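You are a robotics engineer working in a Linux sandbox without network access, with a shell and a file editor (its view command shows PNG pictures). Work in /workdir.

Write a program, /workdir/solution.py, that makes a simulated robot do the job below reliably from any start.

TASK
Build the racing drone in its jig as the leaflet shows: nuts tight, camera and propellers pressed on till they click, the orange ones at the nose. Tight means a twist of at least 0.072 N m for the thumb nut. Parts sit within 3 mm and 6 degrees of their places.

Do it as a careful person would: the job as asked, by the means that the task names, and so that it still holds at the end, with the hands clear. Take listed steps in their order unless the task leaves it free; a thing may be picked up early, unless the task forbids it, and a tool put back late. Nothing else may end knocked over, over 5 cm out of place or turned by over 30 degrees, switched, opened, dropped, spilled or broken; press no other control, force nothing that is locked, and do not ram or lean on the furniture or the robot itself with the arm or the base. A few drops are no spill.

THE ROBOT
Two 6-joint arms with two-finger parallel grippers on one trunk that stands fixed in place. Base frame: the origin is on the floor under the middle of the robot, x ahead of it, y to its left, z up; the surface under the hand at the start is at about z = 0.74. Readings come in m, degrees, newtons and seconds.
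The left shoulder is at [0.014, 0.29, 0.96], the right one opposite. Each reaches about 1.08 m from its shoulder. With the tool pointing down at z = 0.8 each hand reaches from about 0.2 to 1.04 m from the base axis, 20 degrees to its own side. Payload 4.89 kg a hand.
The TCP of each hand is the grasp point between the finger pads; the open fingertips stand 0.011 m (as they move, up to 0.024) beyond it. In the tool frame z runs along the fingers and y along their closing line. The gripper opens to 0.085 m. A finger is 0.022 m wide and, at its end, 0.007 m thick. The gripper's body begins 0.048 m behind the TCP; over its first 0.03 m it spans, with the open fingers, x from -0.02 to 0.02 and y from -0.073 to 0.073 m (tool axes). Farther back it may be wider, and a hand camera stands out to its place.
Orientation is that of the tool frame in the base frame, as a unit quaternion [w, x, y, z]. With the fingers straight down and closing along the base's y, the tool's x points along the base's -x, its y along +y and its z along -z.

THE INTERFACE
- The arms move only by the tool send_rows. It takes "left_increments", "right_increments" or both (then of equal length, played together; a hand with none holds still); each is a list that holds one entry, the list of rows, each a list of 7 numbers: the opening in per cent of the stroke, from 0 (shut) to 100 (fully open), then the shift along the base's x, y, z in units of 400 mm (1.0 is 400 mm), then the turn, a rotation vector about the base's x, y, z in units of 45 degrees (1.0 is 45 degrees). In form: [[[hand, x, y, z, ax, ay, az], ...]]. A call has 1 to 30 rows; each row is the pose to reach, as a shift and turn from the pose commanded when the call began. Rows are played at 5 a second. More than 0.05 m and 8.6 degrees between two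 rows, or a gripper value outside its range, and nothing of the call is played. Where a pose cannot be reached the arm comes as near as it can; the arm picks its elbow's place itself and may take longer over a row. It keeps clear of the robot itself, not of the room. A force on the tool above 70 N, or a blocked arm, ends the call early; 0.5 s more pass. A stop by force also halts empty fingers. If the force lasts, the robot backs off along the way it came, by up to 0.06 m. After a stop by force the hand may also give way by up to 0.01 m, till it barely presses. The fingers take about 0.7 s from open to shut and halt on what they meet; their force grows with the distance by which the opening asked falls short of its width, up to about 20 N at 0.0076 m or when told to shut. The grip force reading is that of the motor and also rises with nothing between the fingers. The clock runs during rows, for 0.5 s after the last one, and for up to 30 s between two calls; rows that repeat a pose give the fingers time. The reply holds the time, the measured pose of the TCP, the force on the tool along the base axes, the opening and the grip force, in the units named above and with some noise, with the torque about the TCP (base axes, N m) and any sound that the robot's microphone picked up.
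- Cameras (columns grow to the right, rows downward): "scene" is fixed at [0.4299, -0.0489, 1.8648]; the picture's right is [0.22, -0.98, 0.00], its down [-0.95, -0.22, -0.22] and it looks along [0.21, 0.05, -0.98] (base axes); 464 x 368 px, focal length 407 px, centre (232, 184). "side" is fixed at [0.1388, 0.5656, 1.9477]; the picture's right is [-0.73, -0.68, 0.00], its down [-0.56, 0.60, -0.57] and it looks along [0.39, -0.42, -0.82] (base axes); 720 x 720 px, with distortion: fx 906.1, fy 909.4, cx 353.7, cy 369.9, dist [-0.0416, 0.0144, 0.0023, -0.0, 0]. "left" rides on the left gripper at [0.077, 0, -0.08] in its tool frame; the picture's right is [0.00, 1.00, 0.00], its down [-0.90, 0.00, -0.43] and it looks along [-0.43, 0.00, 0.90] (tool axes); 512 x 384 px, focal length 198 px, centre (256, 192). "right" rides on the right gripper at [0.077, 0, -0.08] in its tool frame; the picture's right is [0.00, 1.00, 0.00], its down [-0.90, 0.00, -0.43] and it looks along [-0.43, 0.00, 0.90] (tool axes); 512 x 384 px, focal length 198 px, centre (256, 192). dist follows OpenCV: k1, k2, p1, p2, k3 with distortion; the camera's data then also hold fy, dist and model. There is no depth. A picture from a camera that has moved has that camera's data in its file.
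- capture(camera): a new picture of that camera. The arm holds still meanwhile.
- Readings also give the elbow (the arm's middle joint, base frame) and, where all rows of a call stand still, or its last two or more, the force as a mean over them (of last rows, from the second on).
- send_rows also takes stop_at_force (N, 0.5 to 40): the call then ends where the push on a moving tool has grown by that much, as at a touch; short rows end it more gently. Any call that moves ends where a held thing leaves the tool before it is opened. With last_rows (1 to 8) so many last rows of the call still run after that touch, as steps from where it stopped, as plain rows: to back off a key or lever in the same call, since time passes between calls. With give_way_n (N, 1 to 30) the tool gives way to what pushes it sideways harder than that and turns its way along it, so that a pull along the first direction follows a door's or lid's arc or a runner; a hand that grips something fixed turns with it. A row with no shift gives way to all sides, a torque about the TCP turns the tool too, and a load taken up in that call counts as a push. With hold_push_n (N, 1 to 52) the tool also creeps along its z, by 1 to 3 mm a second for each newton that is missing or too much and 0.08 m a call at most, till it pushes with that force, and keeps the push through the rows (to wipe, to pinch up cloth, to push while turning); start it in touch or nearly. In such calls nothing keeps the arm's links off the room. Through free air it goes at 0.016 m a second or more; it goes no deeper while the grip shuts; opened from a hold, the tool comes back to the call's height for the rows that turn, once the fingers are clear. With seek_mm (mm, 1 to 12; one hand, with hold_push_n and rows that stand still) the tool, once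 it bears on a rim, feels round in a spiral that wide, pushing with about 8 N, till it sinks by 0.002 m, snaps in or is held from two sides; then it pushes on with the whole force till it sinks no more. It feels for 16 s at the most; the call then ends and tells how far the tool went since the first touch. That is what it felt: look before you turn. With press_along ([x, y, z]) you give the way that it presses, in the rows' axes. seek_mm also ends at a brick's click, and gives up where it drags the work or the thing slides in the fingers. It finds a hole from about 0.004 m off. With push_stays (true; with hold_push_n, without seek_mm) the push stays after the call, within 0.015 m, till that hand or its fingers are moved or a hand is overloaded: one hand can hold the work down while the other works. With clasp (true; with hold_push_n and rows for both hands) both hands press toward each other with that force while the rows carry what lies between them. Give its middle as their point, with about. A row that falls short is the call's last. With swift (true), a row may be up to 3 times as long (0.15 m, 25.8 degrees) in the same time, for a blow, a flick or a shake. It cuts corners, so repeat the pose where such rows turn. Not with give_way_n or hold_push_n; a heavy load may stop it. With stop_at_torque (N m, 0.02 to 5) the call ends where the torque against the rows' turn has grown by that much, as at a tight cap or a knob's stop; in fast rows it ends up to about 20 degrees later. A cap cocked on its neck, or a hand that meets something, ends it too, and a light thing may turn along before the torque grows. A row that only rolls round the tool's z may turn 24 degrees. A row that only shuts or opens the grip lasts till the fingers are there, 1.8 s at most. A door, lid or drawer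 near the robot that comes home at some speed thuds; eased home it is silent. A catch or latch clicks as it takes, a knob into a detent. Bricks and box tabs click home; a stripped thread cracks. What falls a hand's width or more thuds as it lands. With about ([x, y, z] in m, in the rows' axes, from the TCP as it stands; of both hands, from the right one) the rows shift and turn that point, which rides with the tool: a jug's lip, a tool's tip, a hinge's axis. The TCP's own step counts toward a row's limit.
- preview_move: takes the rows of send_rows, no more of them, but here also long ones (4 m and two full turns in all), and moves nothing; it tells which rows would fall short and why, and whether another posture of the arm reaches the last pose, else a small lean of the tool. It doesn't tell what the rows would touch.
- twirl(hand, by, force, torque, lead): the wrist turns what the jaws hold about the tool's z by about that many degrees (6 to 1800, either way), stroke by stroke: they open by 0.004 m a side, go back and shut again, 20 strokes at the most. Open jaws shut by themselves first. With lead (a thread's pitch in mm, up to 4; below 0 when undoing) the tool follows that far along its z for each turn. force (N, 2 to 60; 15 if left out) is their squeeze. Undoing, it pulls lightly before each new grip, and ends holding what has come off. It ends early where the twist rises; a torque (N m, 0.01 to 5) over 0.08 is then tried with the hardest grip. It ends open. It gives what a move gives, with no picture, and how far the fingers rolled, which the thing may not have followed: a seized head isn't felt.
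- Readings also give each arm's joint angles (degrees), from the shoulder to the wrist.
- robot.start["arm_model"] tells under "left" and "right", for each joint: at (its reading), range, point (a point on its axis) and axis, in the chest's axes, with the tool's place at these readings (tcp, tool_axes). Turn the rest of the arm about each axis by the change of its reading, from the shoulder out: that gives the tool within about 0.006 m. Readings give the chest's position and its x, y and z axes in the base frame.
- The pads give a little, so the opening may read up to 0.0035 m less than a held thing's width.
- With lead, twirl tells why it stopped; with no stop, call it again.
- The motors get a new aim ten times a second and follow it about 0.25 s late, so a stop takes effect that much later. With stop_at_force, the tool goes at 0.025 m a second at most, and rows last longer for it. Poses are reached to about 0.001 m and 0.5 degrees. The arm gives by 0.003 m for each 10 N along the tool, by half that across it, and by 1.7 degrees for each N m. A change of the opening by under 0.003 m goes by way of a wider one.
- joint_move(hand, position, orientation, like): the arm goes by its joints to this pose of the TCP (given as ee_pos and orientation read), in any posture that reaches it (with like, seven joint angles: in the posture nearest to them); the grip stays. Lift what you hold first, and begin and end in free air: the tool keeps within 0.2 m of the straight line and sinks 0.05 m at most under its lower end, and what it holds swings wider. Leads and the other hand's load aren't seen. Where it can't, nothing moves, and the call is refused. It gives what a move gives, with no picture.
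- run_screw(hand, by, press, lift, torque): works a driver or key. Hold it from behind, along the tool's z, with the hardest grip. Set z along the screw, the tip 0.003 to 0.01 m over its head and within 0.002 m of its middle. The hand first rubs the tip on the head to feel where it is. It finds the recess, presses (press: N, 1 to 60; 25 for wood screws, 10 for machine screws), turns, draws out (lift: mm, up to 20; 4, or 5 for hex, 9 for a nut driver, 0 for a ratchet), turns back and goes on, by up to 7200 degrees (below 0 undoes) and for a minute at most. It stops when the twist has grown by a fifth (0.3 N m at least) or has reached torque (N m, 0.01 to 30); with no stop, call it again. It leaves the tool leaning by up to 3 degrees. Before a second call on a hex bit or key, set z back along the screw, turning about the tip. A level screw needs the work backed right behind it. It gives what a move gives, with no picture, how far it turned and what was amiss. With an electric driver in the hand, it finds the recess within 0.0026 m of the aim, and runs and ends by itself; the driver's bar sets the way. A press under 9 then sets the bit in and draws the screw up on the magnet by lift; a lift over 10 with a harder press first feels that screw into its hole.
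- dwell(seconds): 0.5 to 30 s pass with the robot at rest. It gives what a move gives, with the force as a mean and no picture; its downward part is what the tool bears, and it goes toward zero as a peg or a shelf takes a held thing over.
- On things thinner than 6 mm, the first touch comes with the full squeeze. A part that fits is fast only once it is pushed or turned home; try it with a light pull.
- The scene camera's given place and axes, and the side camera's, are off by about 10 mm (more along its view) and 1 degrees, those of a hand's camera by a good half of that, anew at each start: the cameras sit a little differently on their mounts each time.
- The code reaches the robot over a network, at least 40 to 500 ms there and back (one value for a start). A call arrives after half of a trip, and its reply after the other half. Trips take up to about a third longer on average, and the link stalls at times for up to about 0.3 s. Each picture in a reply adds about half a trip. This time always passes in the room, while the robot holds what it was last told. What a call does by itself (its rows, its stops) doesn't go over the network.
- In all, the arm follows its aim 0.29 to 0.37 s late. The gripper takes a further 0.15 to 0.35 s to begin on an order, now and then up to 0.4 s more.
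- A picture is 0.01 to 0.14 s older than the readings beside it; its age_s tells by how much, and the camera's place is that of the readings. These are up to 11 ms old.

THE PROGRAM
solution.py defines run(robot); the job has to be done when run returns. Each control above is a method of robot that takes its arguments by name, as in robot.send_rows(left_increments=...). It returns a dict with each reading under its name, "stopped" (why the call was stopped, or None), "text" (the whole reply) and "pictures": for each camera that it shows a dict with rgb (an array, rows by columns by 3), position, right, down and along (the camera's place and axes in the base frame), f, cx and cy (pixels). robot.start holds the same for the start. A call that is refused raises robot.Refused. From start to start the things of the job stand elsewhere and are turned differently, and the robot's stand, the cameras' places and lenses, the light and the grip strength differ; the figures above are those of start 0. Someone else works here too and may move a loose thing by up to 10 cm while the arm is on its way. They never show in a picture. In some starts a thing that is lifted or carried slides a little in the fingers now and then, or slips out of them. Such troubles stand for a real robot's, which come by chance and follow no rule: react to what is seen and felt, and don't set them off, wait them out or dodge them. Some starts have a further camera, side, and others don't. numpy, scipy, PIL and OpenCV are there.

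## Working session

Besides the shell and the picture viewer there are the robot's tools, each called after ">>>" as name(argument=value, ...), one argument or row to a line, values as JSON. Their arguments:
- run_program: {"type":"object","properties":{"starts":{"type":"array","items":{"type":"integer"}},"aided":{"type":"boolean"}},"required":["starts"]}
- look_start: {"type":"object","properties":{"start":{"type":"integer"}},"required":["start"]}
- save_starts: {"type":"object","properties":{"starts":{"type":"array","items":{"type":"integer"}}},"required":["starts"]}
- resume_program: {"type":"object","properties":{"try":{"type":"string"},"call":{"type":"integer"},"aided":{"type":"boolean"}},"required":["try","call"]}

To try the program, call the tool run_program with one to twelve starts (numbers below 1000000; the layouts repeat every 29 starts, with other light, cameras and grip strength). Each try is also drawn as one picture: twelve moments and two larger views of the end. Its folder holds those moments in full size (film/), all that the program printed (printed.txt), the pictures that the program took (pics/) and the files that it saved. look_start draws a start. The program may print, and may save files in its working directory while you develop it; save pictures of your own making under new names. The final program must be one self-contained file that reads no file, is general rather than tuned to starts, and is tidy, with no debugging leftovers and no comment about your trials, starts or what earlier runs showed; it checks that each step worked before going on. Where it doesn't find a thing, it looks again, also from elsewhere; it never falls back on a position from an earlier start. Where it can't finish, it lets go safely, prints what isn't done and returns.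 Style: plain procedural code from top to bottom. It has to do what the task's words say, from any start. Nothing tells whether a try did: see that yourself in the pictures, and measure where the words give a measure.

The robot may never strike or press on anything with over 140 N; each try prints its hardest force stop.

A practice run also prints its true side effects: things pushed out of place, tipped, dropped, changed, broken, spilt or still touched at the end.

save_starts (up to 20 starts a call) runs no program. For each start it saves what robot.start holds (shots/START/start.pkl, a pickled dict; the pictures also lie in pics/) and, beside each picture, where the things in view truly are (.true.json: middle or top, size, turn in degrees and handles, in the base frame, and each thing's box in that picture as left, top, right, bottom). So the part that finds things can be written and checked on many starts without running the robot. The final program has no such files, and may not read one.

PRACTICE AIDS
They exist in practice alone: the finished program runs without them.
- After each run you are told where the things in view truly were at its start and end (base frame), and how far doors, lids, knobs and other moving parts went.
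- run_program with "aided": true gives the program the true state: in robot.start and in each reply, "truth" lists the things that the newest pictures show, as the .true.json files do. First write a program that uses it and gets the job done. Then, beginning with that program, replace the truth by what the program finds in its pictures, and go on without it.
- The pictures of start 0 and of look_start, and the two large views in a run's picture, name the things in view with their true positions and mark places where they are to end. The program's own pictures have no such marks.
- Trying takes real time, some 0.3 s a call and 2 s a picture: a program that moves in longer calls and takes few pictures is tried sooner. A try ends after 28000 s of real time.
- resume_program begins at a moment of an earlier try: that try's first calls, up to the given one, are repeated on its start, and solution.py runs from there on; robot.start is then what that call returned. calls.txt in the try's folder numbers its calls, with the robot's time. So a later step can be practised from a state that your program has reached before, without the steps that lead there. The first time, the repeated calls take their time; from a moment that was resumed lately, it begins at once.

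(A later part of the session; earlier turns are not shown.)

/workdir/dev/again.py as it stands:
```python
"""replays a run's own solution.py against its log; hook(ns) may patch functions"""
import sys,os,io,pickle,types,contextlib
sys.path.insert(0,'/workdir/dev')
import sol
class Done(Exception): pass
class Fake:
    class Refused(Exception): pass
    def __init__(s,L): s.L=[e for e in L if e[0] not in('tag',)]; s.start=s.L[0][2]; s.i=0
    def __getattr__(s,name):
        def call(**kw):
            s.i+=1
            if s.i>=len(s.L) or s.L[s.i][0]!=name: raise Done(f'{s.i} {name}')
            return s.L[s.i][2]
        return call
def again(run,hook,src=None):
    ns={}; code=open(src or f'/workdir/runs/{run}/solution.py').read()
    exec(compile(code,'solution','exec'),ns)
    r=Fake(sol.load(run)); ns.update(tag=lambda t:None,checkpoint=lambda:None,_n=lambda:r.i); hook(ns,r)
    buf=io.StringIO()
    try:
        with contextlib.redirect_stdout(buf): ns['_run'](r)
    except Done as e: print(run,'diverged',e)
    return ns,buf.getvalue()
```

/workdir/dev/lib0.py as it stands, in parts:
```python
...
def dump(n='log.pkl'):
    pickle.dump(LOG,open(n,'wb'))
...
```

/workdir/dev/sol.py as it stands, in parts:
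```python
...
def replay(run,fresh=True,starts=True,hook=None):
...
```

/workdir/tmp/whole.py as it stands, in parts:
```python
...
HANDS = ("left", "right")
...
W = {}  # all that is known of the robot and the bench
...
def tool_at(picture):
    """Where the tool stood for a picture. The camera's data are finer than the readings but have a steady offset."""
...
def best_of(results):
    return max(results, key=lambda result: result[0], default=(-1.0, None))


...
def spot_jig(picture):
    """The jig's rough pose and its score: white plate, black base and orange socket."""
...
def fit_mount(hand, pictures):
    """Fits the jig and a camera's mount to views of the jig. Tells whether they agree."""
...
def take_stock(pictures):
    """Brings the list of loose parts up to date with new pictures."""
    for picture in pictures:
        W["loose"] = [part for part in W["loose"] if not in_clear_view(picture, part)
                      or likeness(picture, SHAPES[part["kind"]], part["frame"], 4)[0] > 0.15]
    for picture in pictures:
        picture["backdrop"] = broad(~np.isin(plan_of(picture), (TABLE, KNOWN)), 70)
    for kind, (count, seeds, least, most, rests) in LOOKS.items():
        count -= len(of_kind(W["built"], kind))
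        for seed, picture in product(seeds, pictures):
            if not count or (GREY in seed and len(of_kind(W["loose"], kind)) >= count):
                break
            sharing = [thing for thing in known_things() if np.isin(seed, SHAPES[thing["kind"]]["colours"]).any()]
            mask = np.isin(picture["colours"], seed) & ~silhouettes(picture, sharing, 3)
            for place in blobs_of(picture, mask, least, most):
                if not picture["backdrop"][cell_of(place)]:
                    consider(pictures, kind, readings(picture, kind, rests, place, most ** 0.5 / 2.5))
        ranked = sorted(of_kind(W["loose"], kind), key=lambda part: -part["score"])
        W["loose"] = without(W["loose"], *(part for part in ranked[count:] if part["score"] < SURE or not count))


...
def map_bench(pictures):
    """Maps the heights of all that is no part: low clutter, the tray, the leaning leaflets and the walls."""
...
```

View /workdir/tmp/a.png

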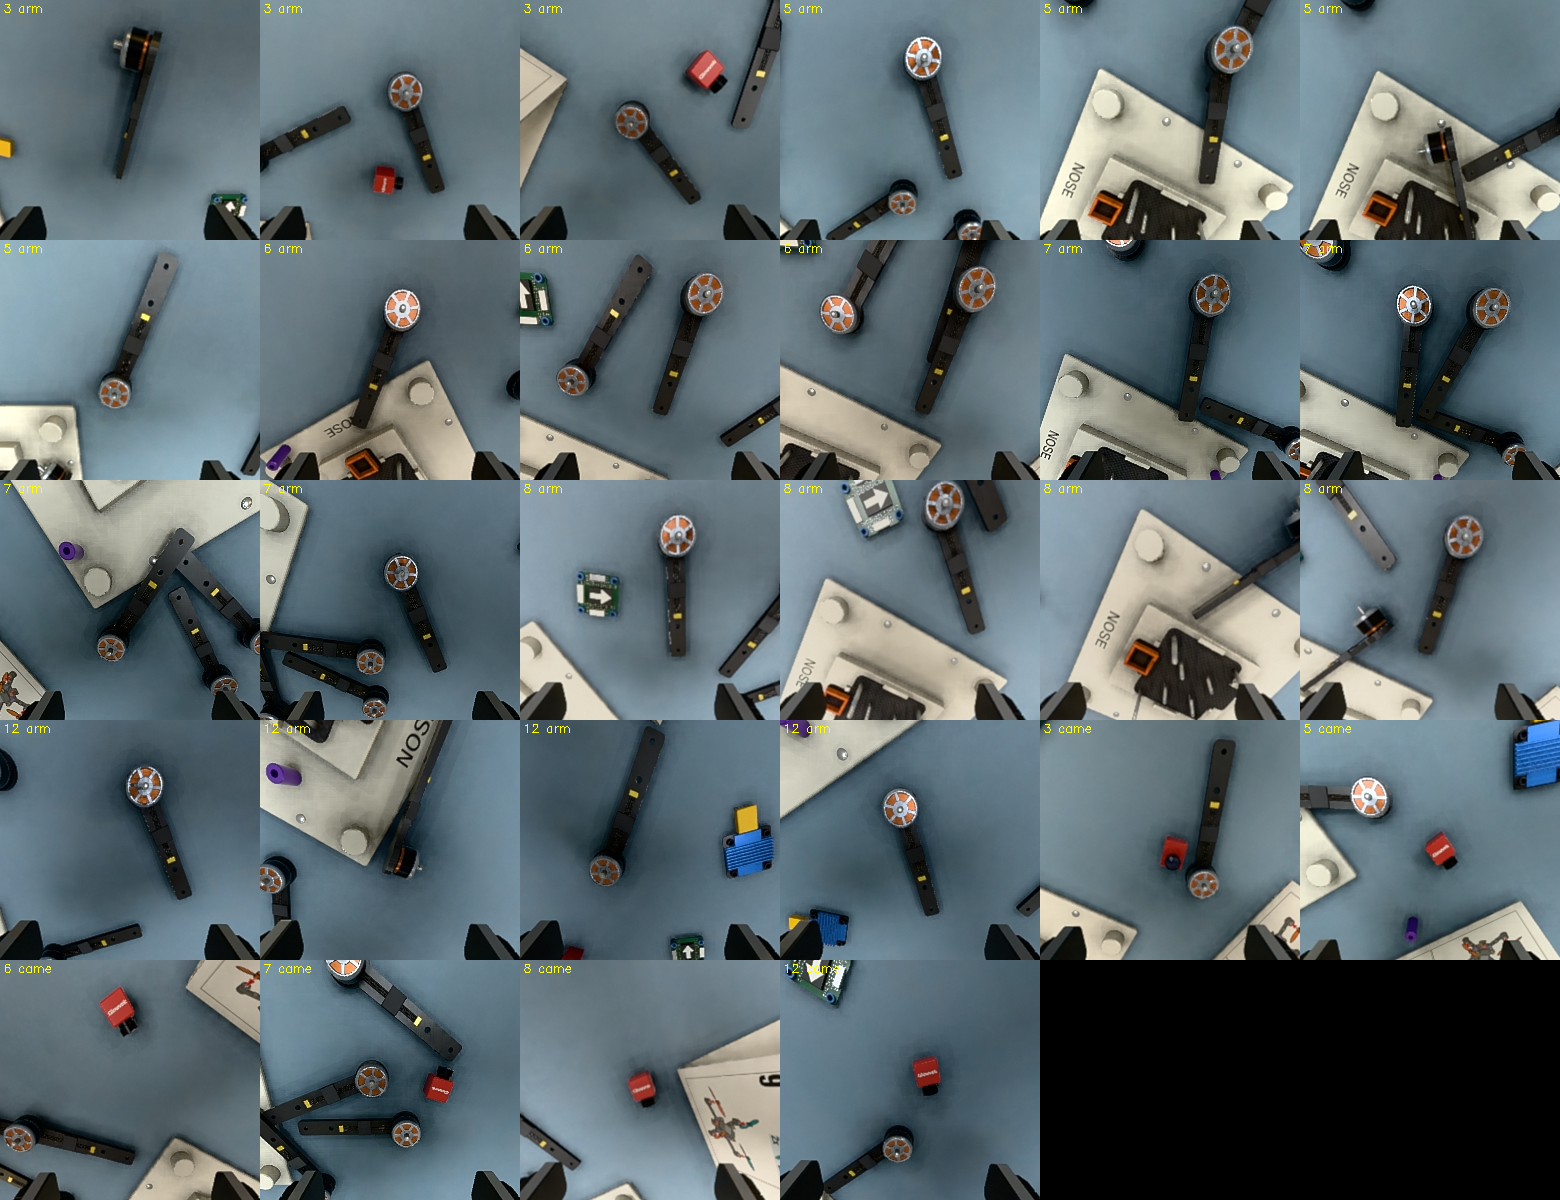

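View /workdir/tmp/c.png

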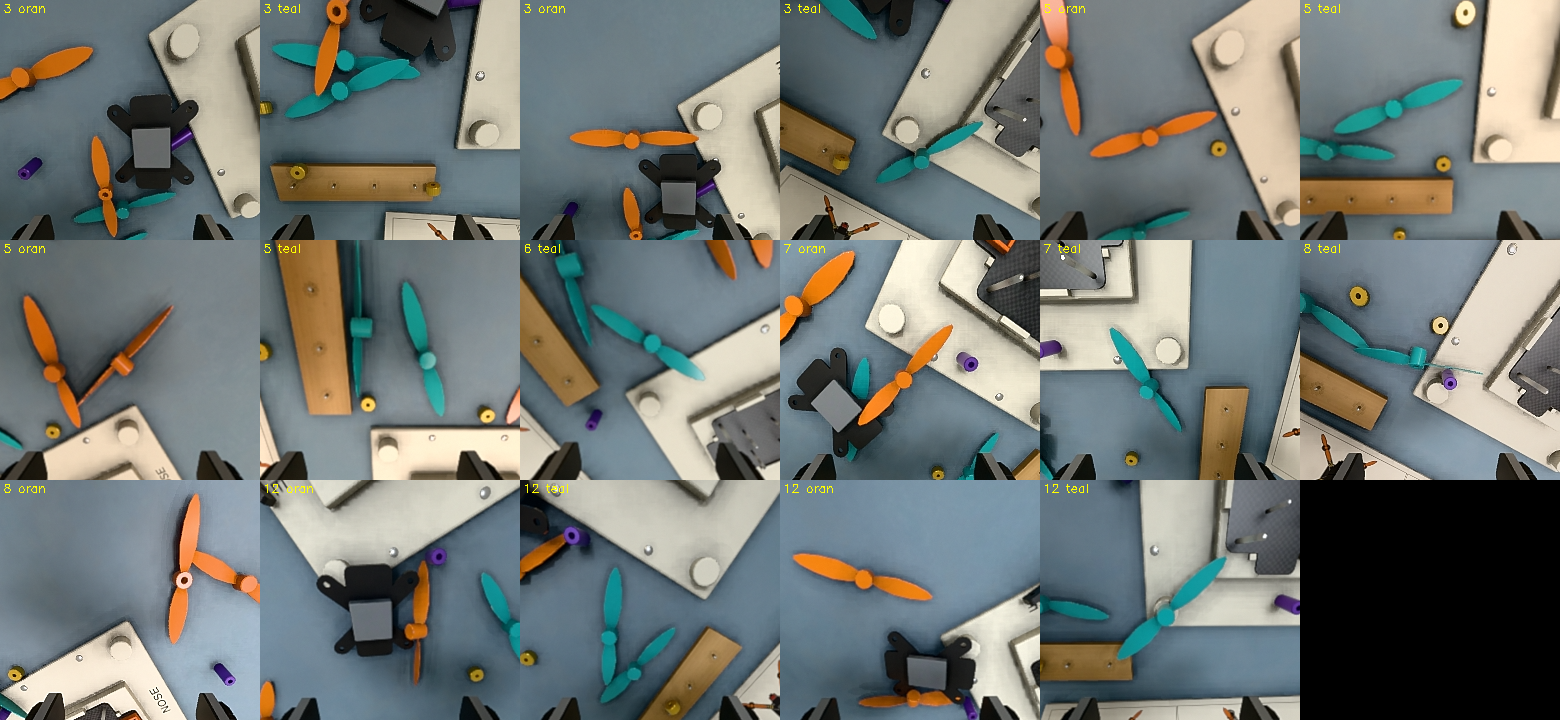

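View /workdir/tmp/p.png

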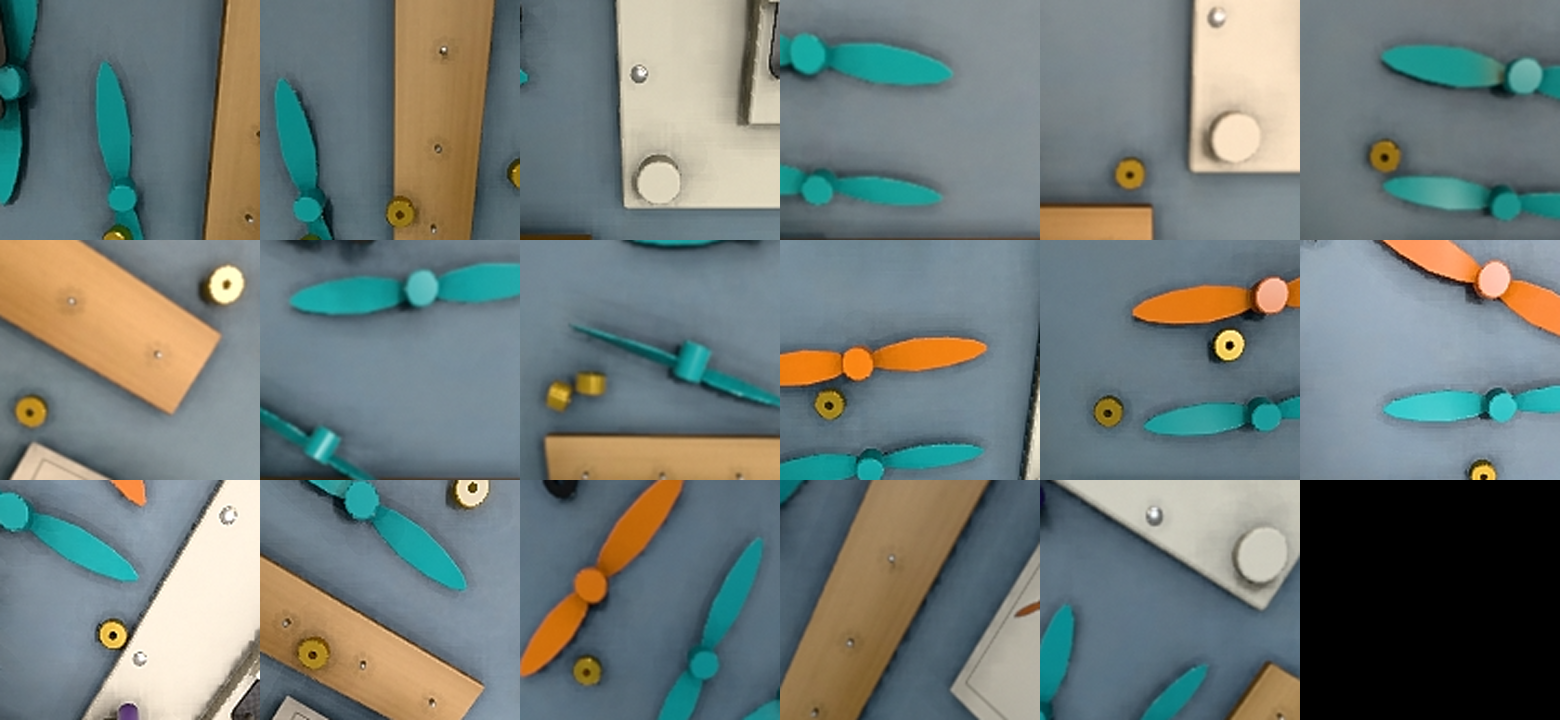

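```bash
cd /workdir && cat dev/pics.py; grep -n -A40 "LOST" runs/019_start125/out.txt | cut -c1-220 | grep -v "^.*load\|settled\|shut" | tail -22; echo; grep -n -A60 "LOST" runs/019_start126/out.txt | cut -c1-200 | grep -v "stroke" | head -70; grep -h "^MOVE" runs/01[349]*/out.txt | python3 -c "
import sys,re,numpy as np
for l in sys.stdin:
    v=re.findall(r'\[([^\]]*)\]',l); a=np.array(v[1].split(),float); b=np.array(v[3].split(),float)
    if max(np.hypot(*a[1:]),np.hypot(*b[1:]))>30: print(l.strip()[:200])
"
```

```text
"""pics.py RUN n1 n2 ... : montage of captures with call number in given ranges (a-b) or tag match; crop=x0,y0,x1,y1 z=zoom"""
import sys; sys.path.insert(0,'/workdir/dev')
from sol import *
run=sys.argv[1]; sel=[a for a in sys.argv[2:] if '=' not in a]; o=dict(a.split('=') for a in sys.argv[2:] if '=' in a)
ims=[]
for r in run.split(','):
  L=load(r); n=0; t=''
  for name,kw,rep in L:
    if name=='start': continue
    if name=='tag': t=rep; continue
    n+=1
    if name=='capture':
        ok=any((int(s.split('-')[0])<=n<=int(s.split('-')[-1])) if s[0].isdigit() else t.startswith(s) for s in sel)
        if ok:
            im=np.ascontiguousarray(rep['pictures'][kw['camera']]['rgb'][:,:,::-1])
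            if 'crop' in o: x0,y0,x1,y1=map(int,o['crop'].split(',')); im=im[y0:y1,x0:x1]
            z=float(o.get('z',1)); im=cv2.resize(im,None,fx=z,fy=z,interpolation=cv2.INTER_CUBIC)
            cv2.putText(im,f'{r[-2:]} {n} {t}',(3,14),0,0.45,(0,255,255),1); ims.append(im)
        t=''
c=int(o.get('c',3))
while len(ims)%c: ims.append(ims[0]*0)
cv2.imwrite('/workdir/tmp/p.png',np.vstack([np.hstack(ims[i:i+c]) for i in range(0,len(ims),c)])); print(len(ims))
120:  #293 t=521.0 r=3 LOST: err [0. 0. 0.] F [-0.9  0.3 -0.5] T [-0.06, -0.03, -0.01] gap 0.0 stopped in row 9 (right hand): the held thing left the tool; the commanded pose is now the measured one
121-  hunt standoff [ 807.6 -114.4] True
122-NO MOVE [array([ 917.96, -254.93,  745.82,   70.89])]
123-Not done: standoff not put on; top plate not put on; nut not put on; nut not put on; nut not put on; nut not put on; teal propeller not put on; teal propeller not put on; orange propeller not put on; orange propeller

182:  #391 t=675.0 r=3 LOST: err [0. 0. 0.] F [ 0.6 -1.9 -1.2] T [0.2, 0.09, -0.01] gap 0.0 stopped in row 10 (right hand): the held thing left the tool; the commanded pose is now the measured one
183-MOVE nut right final 19 [ 859.5  -223.67  739.3     0.  ] tool [60.  0. -0.] -> [582.83  54.1  803.7   30.06] [90.06  0.    0.  ]
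184-  examine nut [0.87 0.87] [ 859.74 -223.75  739.3     0.  ] 0.88 moved [ 0.24 -0.08  0.  ] raw 0.0
185-  examine nut [-1.   -0.95] [ 859.74 -223.75  739.3     0.  ] -0.06 moved [-0. -0.  0.] raw -1.4
186-MOVE nut right final 10 [ 924.47 -261.69  739.3     5.  ] tool [65.  0. -0.] -> [582.83  54.1  803.7   30.06] [90.06  0.    0.  ]
187-  examine nut [0.87 0.87] [ 926.51 -263.13  739.3     5.  ] 0.86 moved [ 2.04 -1.44  0.  ] raw 0.0
188-  examine nut [0.83 0.83] [ 925.99 -263.11  739.3     5.  ] 0.84 moved [-0.52  0.01  0.  ] raw 0.5
189-  #407 t=701.1 r=2 shut: err [ 0.11 -0.59  0.13] F [-0.2  0.  -0.7] T [0.0, 0.02, 0.03] gap 13.9
190-  load False [ 0.35 -0.09 -0.42] [ 0.01 -0.32  0.05] 1.0 px 0.16
191-  load True [ 0.27  0.14 -1.38] [-0.01 -0.52 -0.02] 1.0 px 1.21
192-  #416 t=714.5 r=2 settled: err [ 0.27  0.38 -0.5 ] F [0.  0.4 0.1] T [0.01, -0.02, -0.02] gap 13.9
193-  #417 t=717.4 r=14 touch 0.2 side [ 0.47 -0.32]: err [0. 0. 0.] F [-0.3  0.4 -0.1] T [-0.02, -0.01, 0.04] gap 13.9 stopped in row 12 (right hand): FORCE
200-  seated [0.21 0.56 0.   0.04] 0.59 0.82
201-CHECKPOINT 428 built 14 cpu 43
202-MOVE nut right final 12 [ 762.63 -312.67  739.3    -5.  ] tool [-110.   -0.    0.] -> [582.9  -13.9  803.7    0.06] [-104.94   -0.      0.  ]
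203-  examine nut [0.27 0.28] [ 765.51 -312.24  739.3    -5.  ] 0.22 moved [2.87 0.43 0.  ] raw 0.0
204-MOVE nut right aside 32 [ 749.8  -457.22  739.3     5.  ] tool [-100.    -23.64    4.17] -> [ 552. -130.  740.   30.] [-75.   -23.18  -6.21]
205-  examine nut [0.83 0.84] [ 750.05 -456.95  739.3     5.  ] 0.82 moved [0.24 0.27 0.  ] raw 0.0
206-  examine nut [0.86 0.86] [ 749.78 -457.05  739.3     5.  ] 0.84 moved [-0.26 -0.1   0.  ] raw 0.6
207-  #439 t=787.0 r=3 shut: err [-0.79 -0.13  0.48] F [-1.1 -0.3  0. ] T [0.05, 0.01, -0.01] gap 13.6
208-  load False [-0.32  0.02 -0.68] [ 0.01 -1.43  0.11] 1.0 px 1.08
209-  load True [-0.2   0.02  0.36] [0.01 0.29 0.07] 1.0 px 0.09
210-  #444 t=795.3 r=5 put down -0.6: err [0. 0. 0.] F [ 0.1  0.  -0.3] T [-0.01, -0.01, -0.01] gap 13.6 stopped in row 11 (right hand): FORCE
211-MOVE nut right final 9 [ 552. -130.  740.   30.] tool [-90.  -0.   0.] -> [582.9  -13.9  803.7   30.06] [-89.94  -0.    -0.  ]
212-  examine nut [0.79 0.79] [ 550.98 -129.7   739.3    30.  ] 0.8 moved [-1.02  0.3  -0.7 ] raw 0.7
213-  examine nut [0.87 0.87] [ 551.11 -129.65  739.3    30.  ] 0.83 moved [0.14 0.05 0.  ] raw -0.1
214-  #453 t=809.3 r=2 shut: err [-0.11 -0.45 -0.27] F [-0.6 -0.6 -1. ] T [0.03, 0.01, 0.0] gap 14.6
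215-  load False [-0.68  0.11  0.42] [-0.02 -0.2   0.05] 1.0 px 0.55
216-  load True [-0.19 -0.04  0.23] [-0.01  0.    0.01] 1.0 px 0.09
217-  #462 t=821.1 r=2 settled: err [ 0.39 -0.36  0.5 ] F [ 0.1  0.8 -0.8] T [0.01, 0.0, -0.01] gap 14.6
218-  #463 t=824.4 r=23 touch 0.1 side [ 0.19 -0.66]: err [0. 0. 0.] F [-0.5  0.   1.1] T [0.0, 0.02, -0.01] gap 14.6 stopped in row 14 (right hand): FORCE
225-  seated [-0.2  -0.85  0.    0.23] 0.86 0.86
226-CHECKPOINT 474 built 15 cpu 46
227-  hunt nut [616.87  20.14] True
228-MOVE nut right final 12 [ 763.6  -315.23  739.3     5.  ] tool [-115.   -0.    0.] -> [650.9  -13.82 803.7   30.06] [-89.94  -0.    -0.  ]
229-  examine nut [0.32 0.32] [ 763.02 -314.42  739.3     5.  ] 0.26 moved [-0.58  0.81  0.  ] raw 0.0
230-  hunt nut [ 763.6  -315.23] True
231-MOVE nut right final 10 [ 763.1  -311.52  739.3     0.  ] tool [-105.   -0.    0.] -> [650.9  -13.82 803.7   15.06] [-89.94  -0.    -0.  ]
232-  examine nut [0.26 0.26] [ 765.52 -311.87  739.3     0.  ] 0.21 moved [ 2.43 -0.35  0.  ] raw 0.0
233-  hunt nut [ 763.1  -311.52] True
234-MOVE nut right final 10 [ 763.28 -311.84  739.3     0.  ] tool [-105.   -0.    0.] -> [650.9  -13.82 803.7   15.06] [-89.94  -0.    -0.  ]
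235-  examine nut [0.75 0.75] [ 762.25 -311.99  739.3     0.  ] 0.74 moved [-1.04 -0.15  0.  ] raw 0.0
236-  examine nut [0.61 0.67] [ 762.99 -311.77  739.3     0.  ] 0.67 moved [0.74 0.21 0.  ] raw 1.3
237-  #491 t=901.1 r=2 shut: err [0.21 0.37 0.43] F [ 0.4 -0.1 -0.2] T [0.02, 0.0, -0.01] gap 17.4
238-  load False [-1.4  -0.21  0.19] [ 0.04 -0.28 -0.07] 0.33 px 1.81
239-  load True [-0.19 -0.07  0.61] [-0.01 -0.32  0.13] 0.43 px 0.4
240-  #500 t=913.8 r=2 settled: err [ 0.2  -0.29  0.5 ] F [-0.3  0.9 -0.6] T [0.01, 0.0, 0.01] gap 17.4
241-  #501 t=915.8 r=9 touch 5.4 side [0.4  0.11]: err [0. 0. 0.] F [ 0.3 -0.8  0.3] T [0.0, -0.02, 0.01] gap 17.4 stopped in row 7 (right hand): FORCE
242-  #502 t=933.6 r=208 seek -4.0 side [-6.8   4.61]: err [0. 0. 0.] F [-2.1  1.3  7.5] T [0.0, 0.07, 0.0] gap 17.4 the right tool went since the first touch: [-0.0071, 0.0046, -0.009]
MOVE standoff right aside 50 [ 640.08 -110.28  745.82  -69.98] tool [110.02  32.89  11.98] -> [524. -18. 740. -60.] [120.   -47.63 -27.5 ]
MOVE standoff right aside 50 [651.05 -88.22 745.82 -84.53] tool [95.47 34.84  3.34] -> [524. -10. 740. -90.] [ 90. -55.   0.]
MOVE nut right aside 48 [ 555.17 -511.47  739.3     0.  ] tool [-75.   -34.77  -9.32] -> [ 476. -110.  740.   30.] [-45.   -25.46 -25.46]
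MOVE arm left aside 48 [1058.97  198.16  740.     86.16] tool [ 26.16  15.87 -32.31] -> [560.    -7.15 740.    90.  ] [ 30.    18.   -31.18]
MOVE nut right aside 70 [649.53 -49.27 747.1    0.  ] tool [ 45.    33.94 -33.94] -> [468.  26. 740.   0.] [ 45.    33.94 -33.94]
MOVE nut right aside 70 [651.31 -49.52 747.1    0.  ] tool [ 45.    33.94 -33.94] -> [468.  26. 740.   0.] [ 45.    33.94 -33.94]
MOVE camera left aside 78 [1110.31  227.1   740.    -68.  ] tool [-23.   -18.75 -44.19] -> [678.17 174.23 740.   -60.  ] [-15.   -12.42 -46.36]
MOVE standoff right aside 56 [ 840.4  -322.21  745.82 -174.79] tool [  5.21   3.18 -34.86] -> [624. -66. 740. -90.] [ 90. -55.   0.]
```

```bash
cd /workdir && python3 dev/pics.py 019_start125 280-300 c=3 && cp tmp/p.png tmp/a.png && python3 dev/pics.py 019_start126 380-400 429-432 478-490 c=4 z=0.8
```

```text
6
16
```

View /workdir/tmp/a.png

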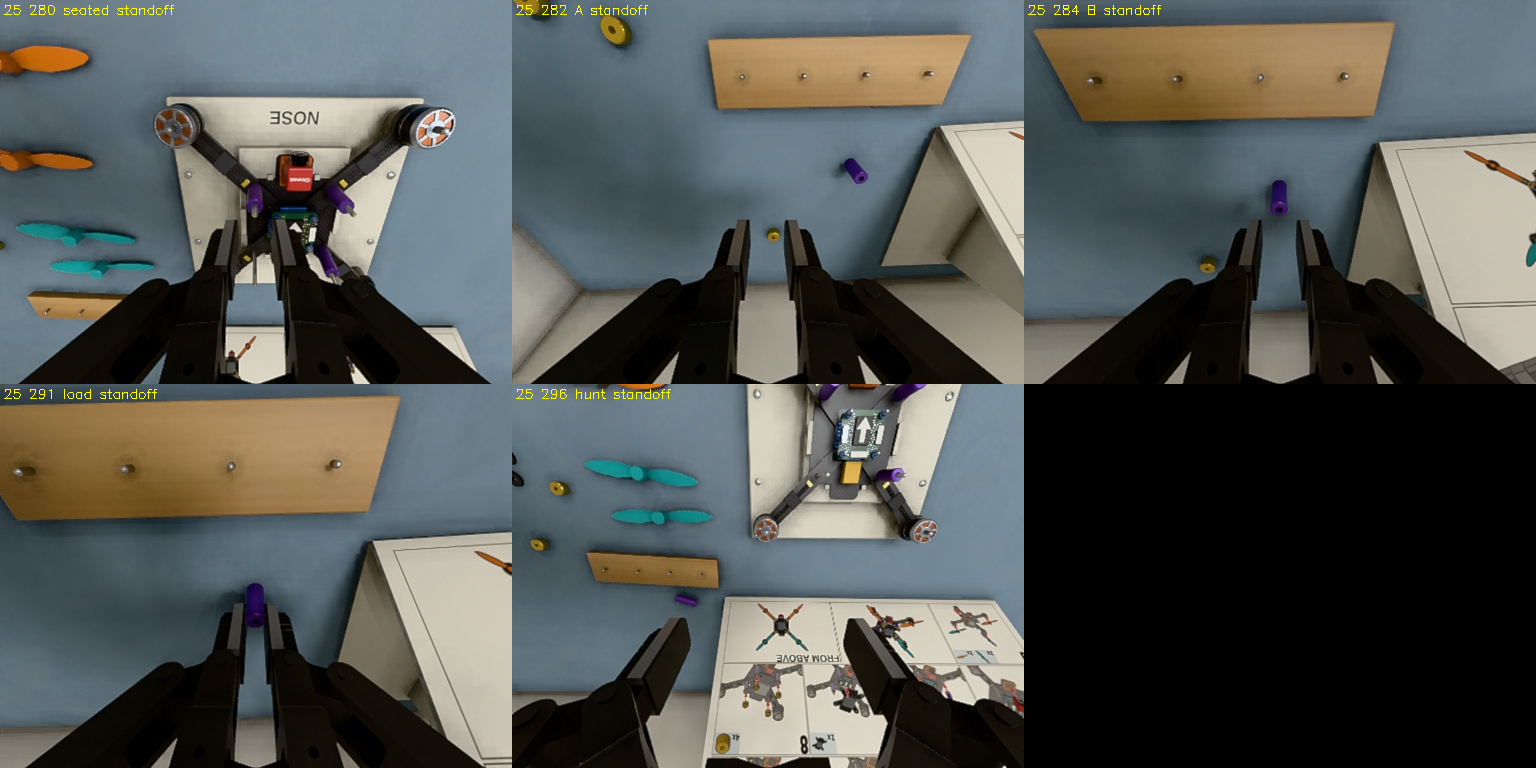

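View /workdir/tmp/p.png

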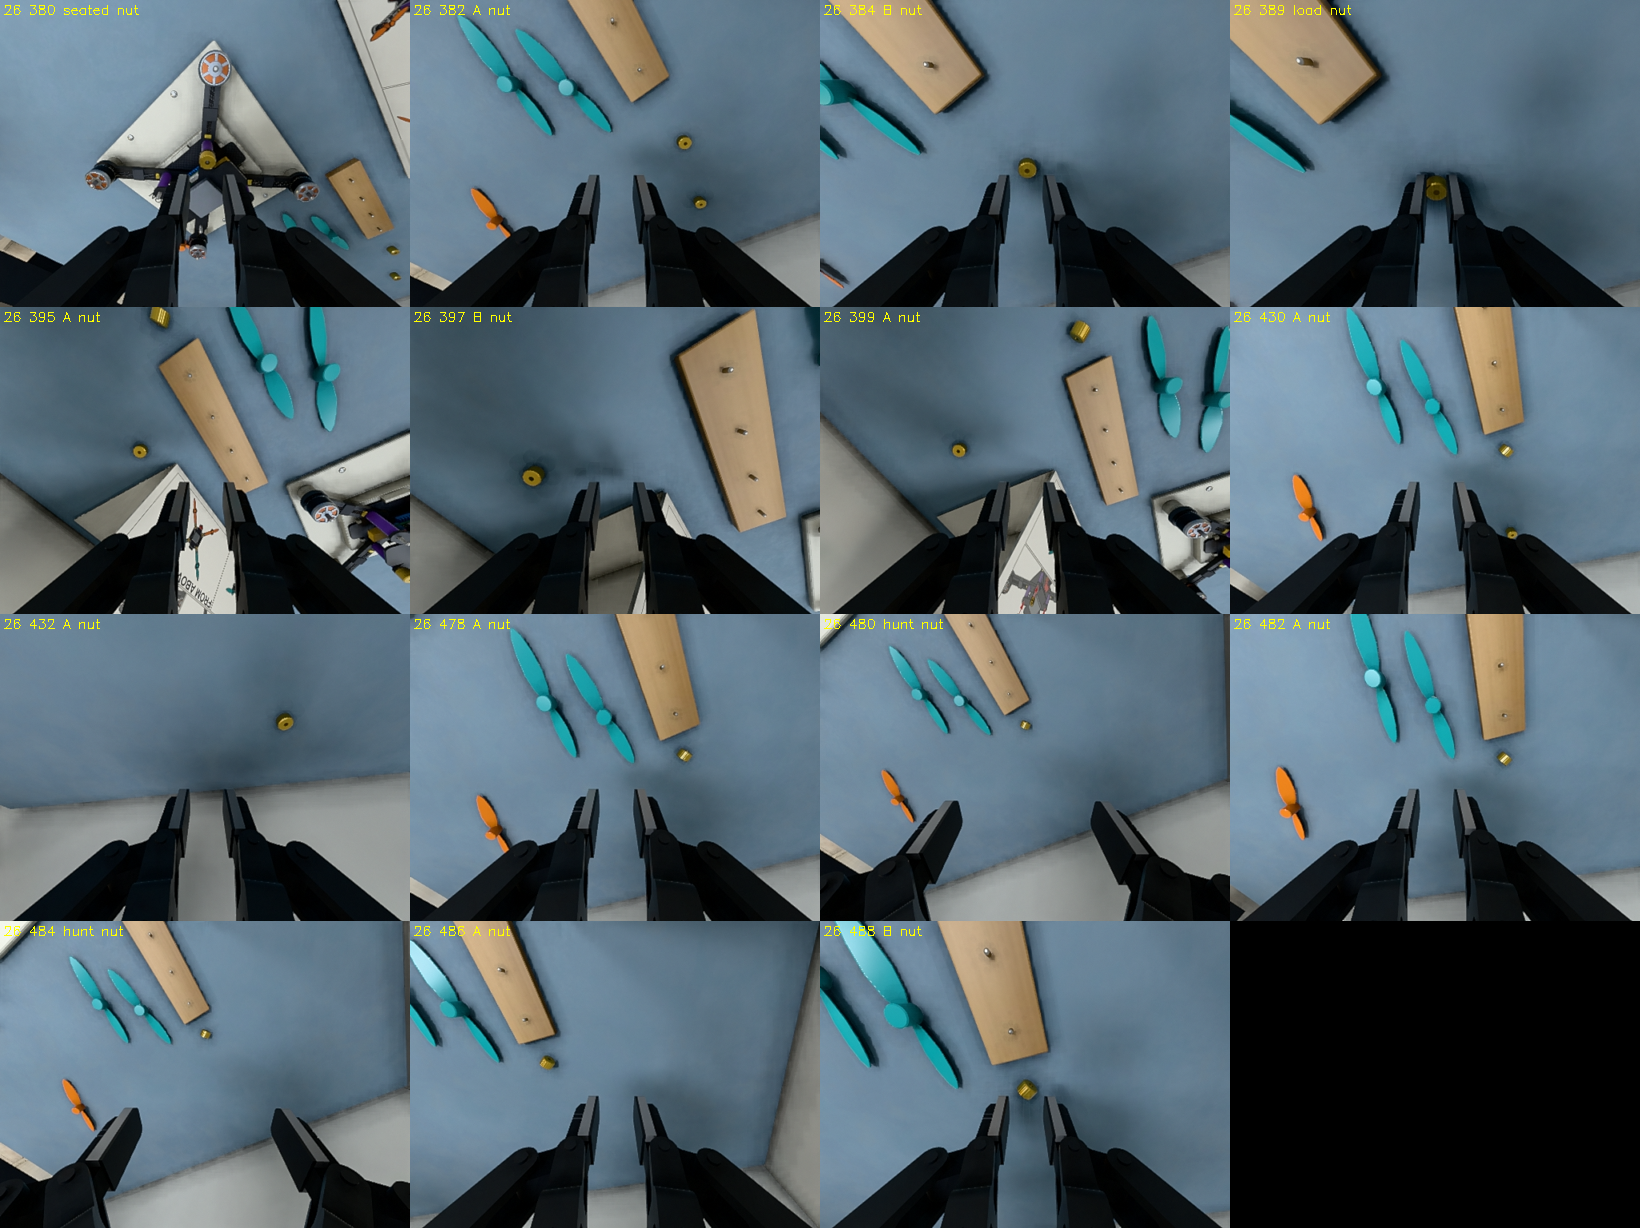

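```bash
cd /workdir && cat dev/t26.py; cat dev/mont.py; ls runs/020_start3 runs/019_start126 | head -50; nproc; free -g
```

```text
import sys; sys.path.insert(0,'/workdir/dev')
from again import *
import numpy as np, time
from collections import Counter
for run in sys.argv[1:]:
    def hook(ns,r):
        def cp(): raise Done('first checkpoint')
        ns['checkpoint']=cp
    t=time.time()
    ns,out=again(run,hook,'/workdir/solution.py')
    W=ns['W']; c=Counter(p['kind'] for p in W['loose'])
    print(run,round(time.time()-t),len(W['loose']),{k:v-ns['LOOKS'][k][0] for k,v in c.items() if v!=ns['LOOKS'][k][0]},[k for k in ns['LOOKS'] if k not in c])
    print('   ',[(np.round(p['frame'][:3,3]).tolist(),bool(ns['is_upright'](p)),round(float(p['score']),2)) for p in W['loose'] if p['kind']=='standoff'])
    print('   low',[(p['kind'],round(float(p['score']),2)) for p in W['loose'] if p['score']<0.55], 'raised',[(p['kind'],round(float(ns['corners_of'](p)[:,2].min()-W['table']),1)) for p in W['loose'] if ns['corners_of'](p)[:,2].min()-W['table']>1])
import cv2,sys,numpy as np
def mont(files,out,scale=2,cols=2,crop=None,rot=False):
    ims=[]
    for f in files:
        im=cv2.imread(f) if isinstance(f,str) else f
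        if crop: im=im[crop[1]:crop[3],crop[0]:crop[2]]
        if rot: im=im[::-1,::-1]
        im=cv2.resize(im,None,fx=scale,fy=scale,interpolation=cv2.INTER_CUBIC)
        if isinstance(f,str): cv2.putText(im,f.split('/')[-1][:-4],(3,14),0,0.5,(0,255,255),1)
        ims.append(im)
    H=max(i.shape[0] for i in ims);W=max(i.shape[1] for i in ims)
    ims=[cv2.copyMakeBorder(i,0,H-i.shape[0],0,W-i.shape[1],cv2.BORDER_CONSTANT) for i in ims]
    while len(ims)%cols: ims.append(np.zeros_like(ims[0]))
    cv2.imwrite(out,np.vstack([np.hstack(ims[i:i+cols]) for i in range(0,len(ims),cols)]))
if __name__=='__main__':
    import argparse
    a=argparse.ArgumentParser();a.add_argument('f',nargs='+');a.add_argument('-o',default='/workdir/tmp/a.png');a.add_argument('-s',type=float,default=2);a.add_argument('-c',type=int,default=2);a.add_argument('--crop');a.add_argument('-r',action='store_true')
    a=a.parse_args();mont(a.f,a.o,a.s,a.c,[int(x) for x in a.crop.split(',')] if a.crop else None,a.r)
runs/019_start126:
calls.txt
ck102.pkl
ck120.pkl
ck139.pkl
ck160.pkl
ck183.pkl
ck203.pkl
ck239.pkl
ck259.pkl
ck279.pkl
ck296.pkl
ck313.pkl
ck351.pkl
ck380.pkl
ck428.pkl
ck474.pkl
ck48.pkl
film
film.png
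log.pk2
out.txt
pics
printed.txt
solution.py

runs/020_start3:
calls.txt
film
film.png
log.pk2
out.txt
pics
printed.txt
solution.py
2
               total        used        free      shared  buff/cache   available
Mem:               3           0           3           0           0           3
Swap:              0           0           0
```

```bash
cd /workdir && cat dev/again.py && cat > dev/t36.py <<'EOF'
"""collects pictures after falls (with the state that is needed to judge them)"""
import sys; sys.path.insert(0,'/workdir/dev')
from sol import *
for run in sys.argv[1:]:
    P=replay(run)
    i0=[i for i,p in enumerate(P) if p['tag']=='cal']; i1=[i for i,p in enumerate(P) if p['tag']=='survey']
    sc,W['jig']=best_of(spot_jig(p) for p in P[:i0[0]+1]); rj=[]; ob=[]
    for h,a,b in zip(HANDS,i0,i1):
        assert fit_mount(h,P[a:b]); rj+=P[a:b]; ob+=P[b:b+4]
    take_stock(ob); map_bench(ob+rj)
    Q=[p for p in P[i1[1]+4:] if p['tag'] and p['tag'].split()[0] in ('A','B','fell','hunt')]
    for p in Q: tool_at(p); p['rgb']=p['rgb'].astype(np.float16); p.pop('backdrop',0)
    K={k:v for k,v in W.items() if k not in ('robot','reply')}; K['bench']=K['bench'][::4,::4].copy()
    pickle.dump((K,Q),open(f'/workdir/tmp/F{run}.pkl','wb')); print(run,len(Q))
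EOF
(python3 dev/t36.py 020_start3 020_start5 020_start6 019_start126 & python3 dev/t36.py 020_start7 020_start8 020_start12 019_start125; wait); df -h /workdir | tail -1
```

```text
"""replays a run's own solution.py against its log; hook(ns) may patch functions"""
import sys,os,io,pickle,types,contextlib
sys.path.insert(0,'/workdir/dev')
import sol
class Done(Exception): pass
class Fake:
    class Refused(Exception): pass
    def __init__(s,L): s.L=[e for e in L if e[0] not in('tag',)]; s.start=s.L[0][2]; s.i=0
    def __getattr__(s,name):
        def call(**kw):
            s.i+=1
            if s.i>=len(s.L) or s.L[s.i][0]!=name: raise Done(f'{s.i} {name}')
            return s.L[s.i][2]
        return call
def again(run,hook,src=None):
    ns={}; code=open(src or f'/workdir/runs/{run}/solution.py').read()
    exec(compile(code,'solution','exec'),ns)
    r=Fake(sol.load(run)); ns.update(tag=lambda t:None,checkpoint=lambda:None,_n=lambda:r.i); hook(ns,r)
    buf=io.StringIO()
    try:
        with contextlib.redirect_stdout(buf): ns['_run'](r)
    except Done as e: print(run,'diverged',e)
    return ns,buf.getvalue()
020_start3 47
020_start5 50
020_start6 36
019_start126 68
020_start7 42
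020_start8 47
020_start12 47
019_start125 25
/dev/vda        252G  7.4G   74G  10% /
```

View /workdir/tmp/nut.png

```text
The path /workdir/tmp/nut.png does not exist. Please provide a valid path.
```

```bash
cd /workdir && sed -i 's/im=np.vstack(\[im,np.zeros/im=np.vstack([cv2.resize(im,(150,150)),np.zeros/' dev/t37.py; R="020_start3 020_start5 020_start6 019_start126 020_start7 020_start8 020_start12"; M=0.2 python3 dev/t37.py nut $R & M=0.3 python3 dev/t37.py propeller $R; wait
```

```text
113
71
```

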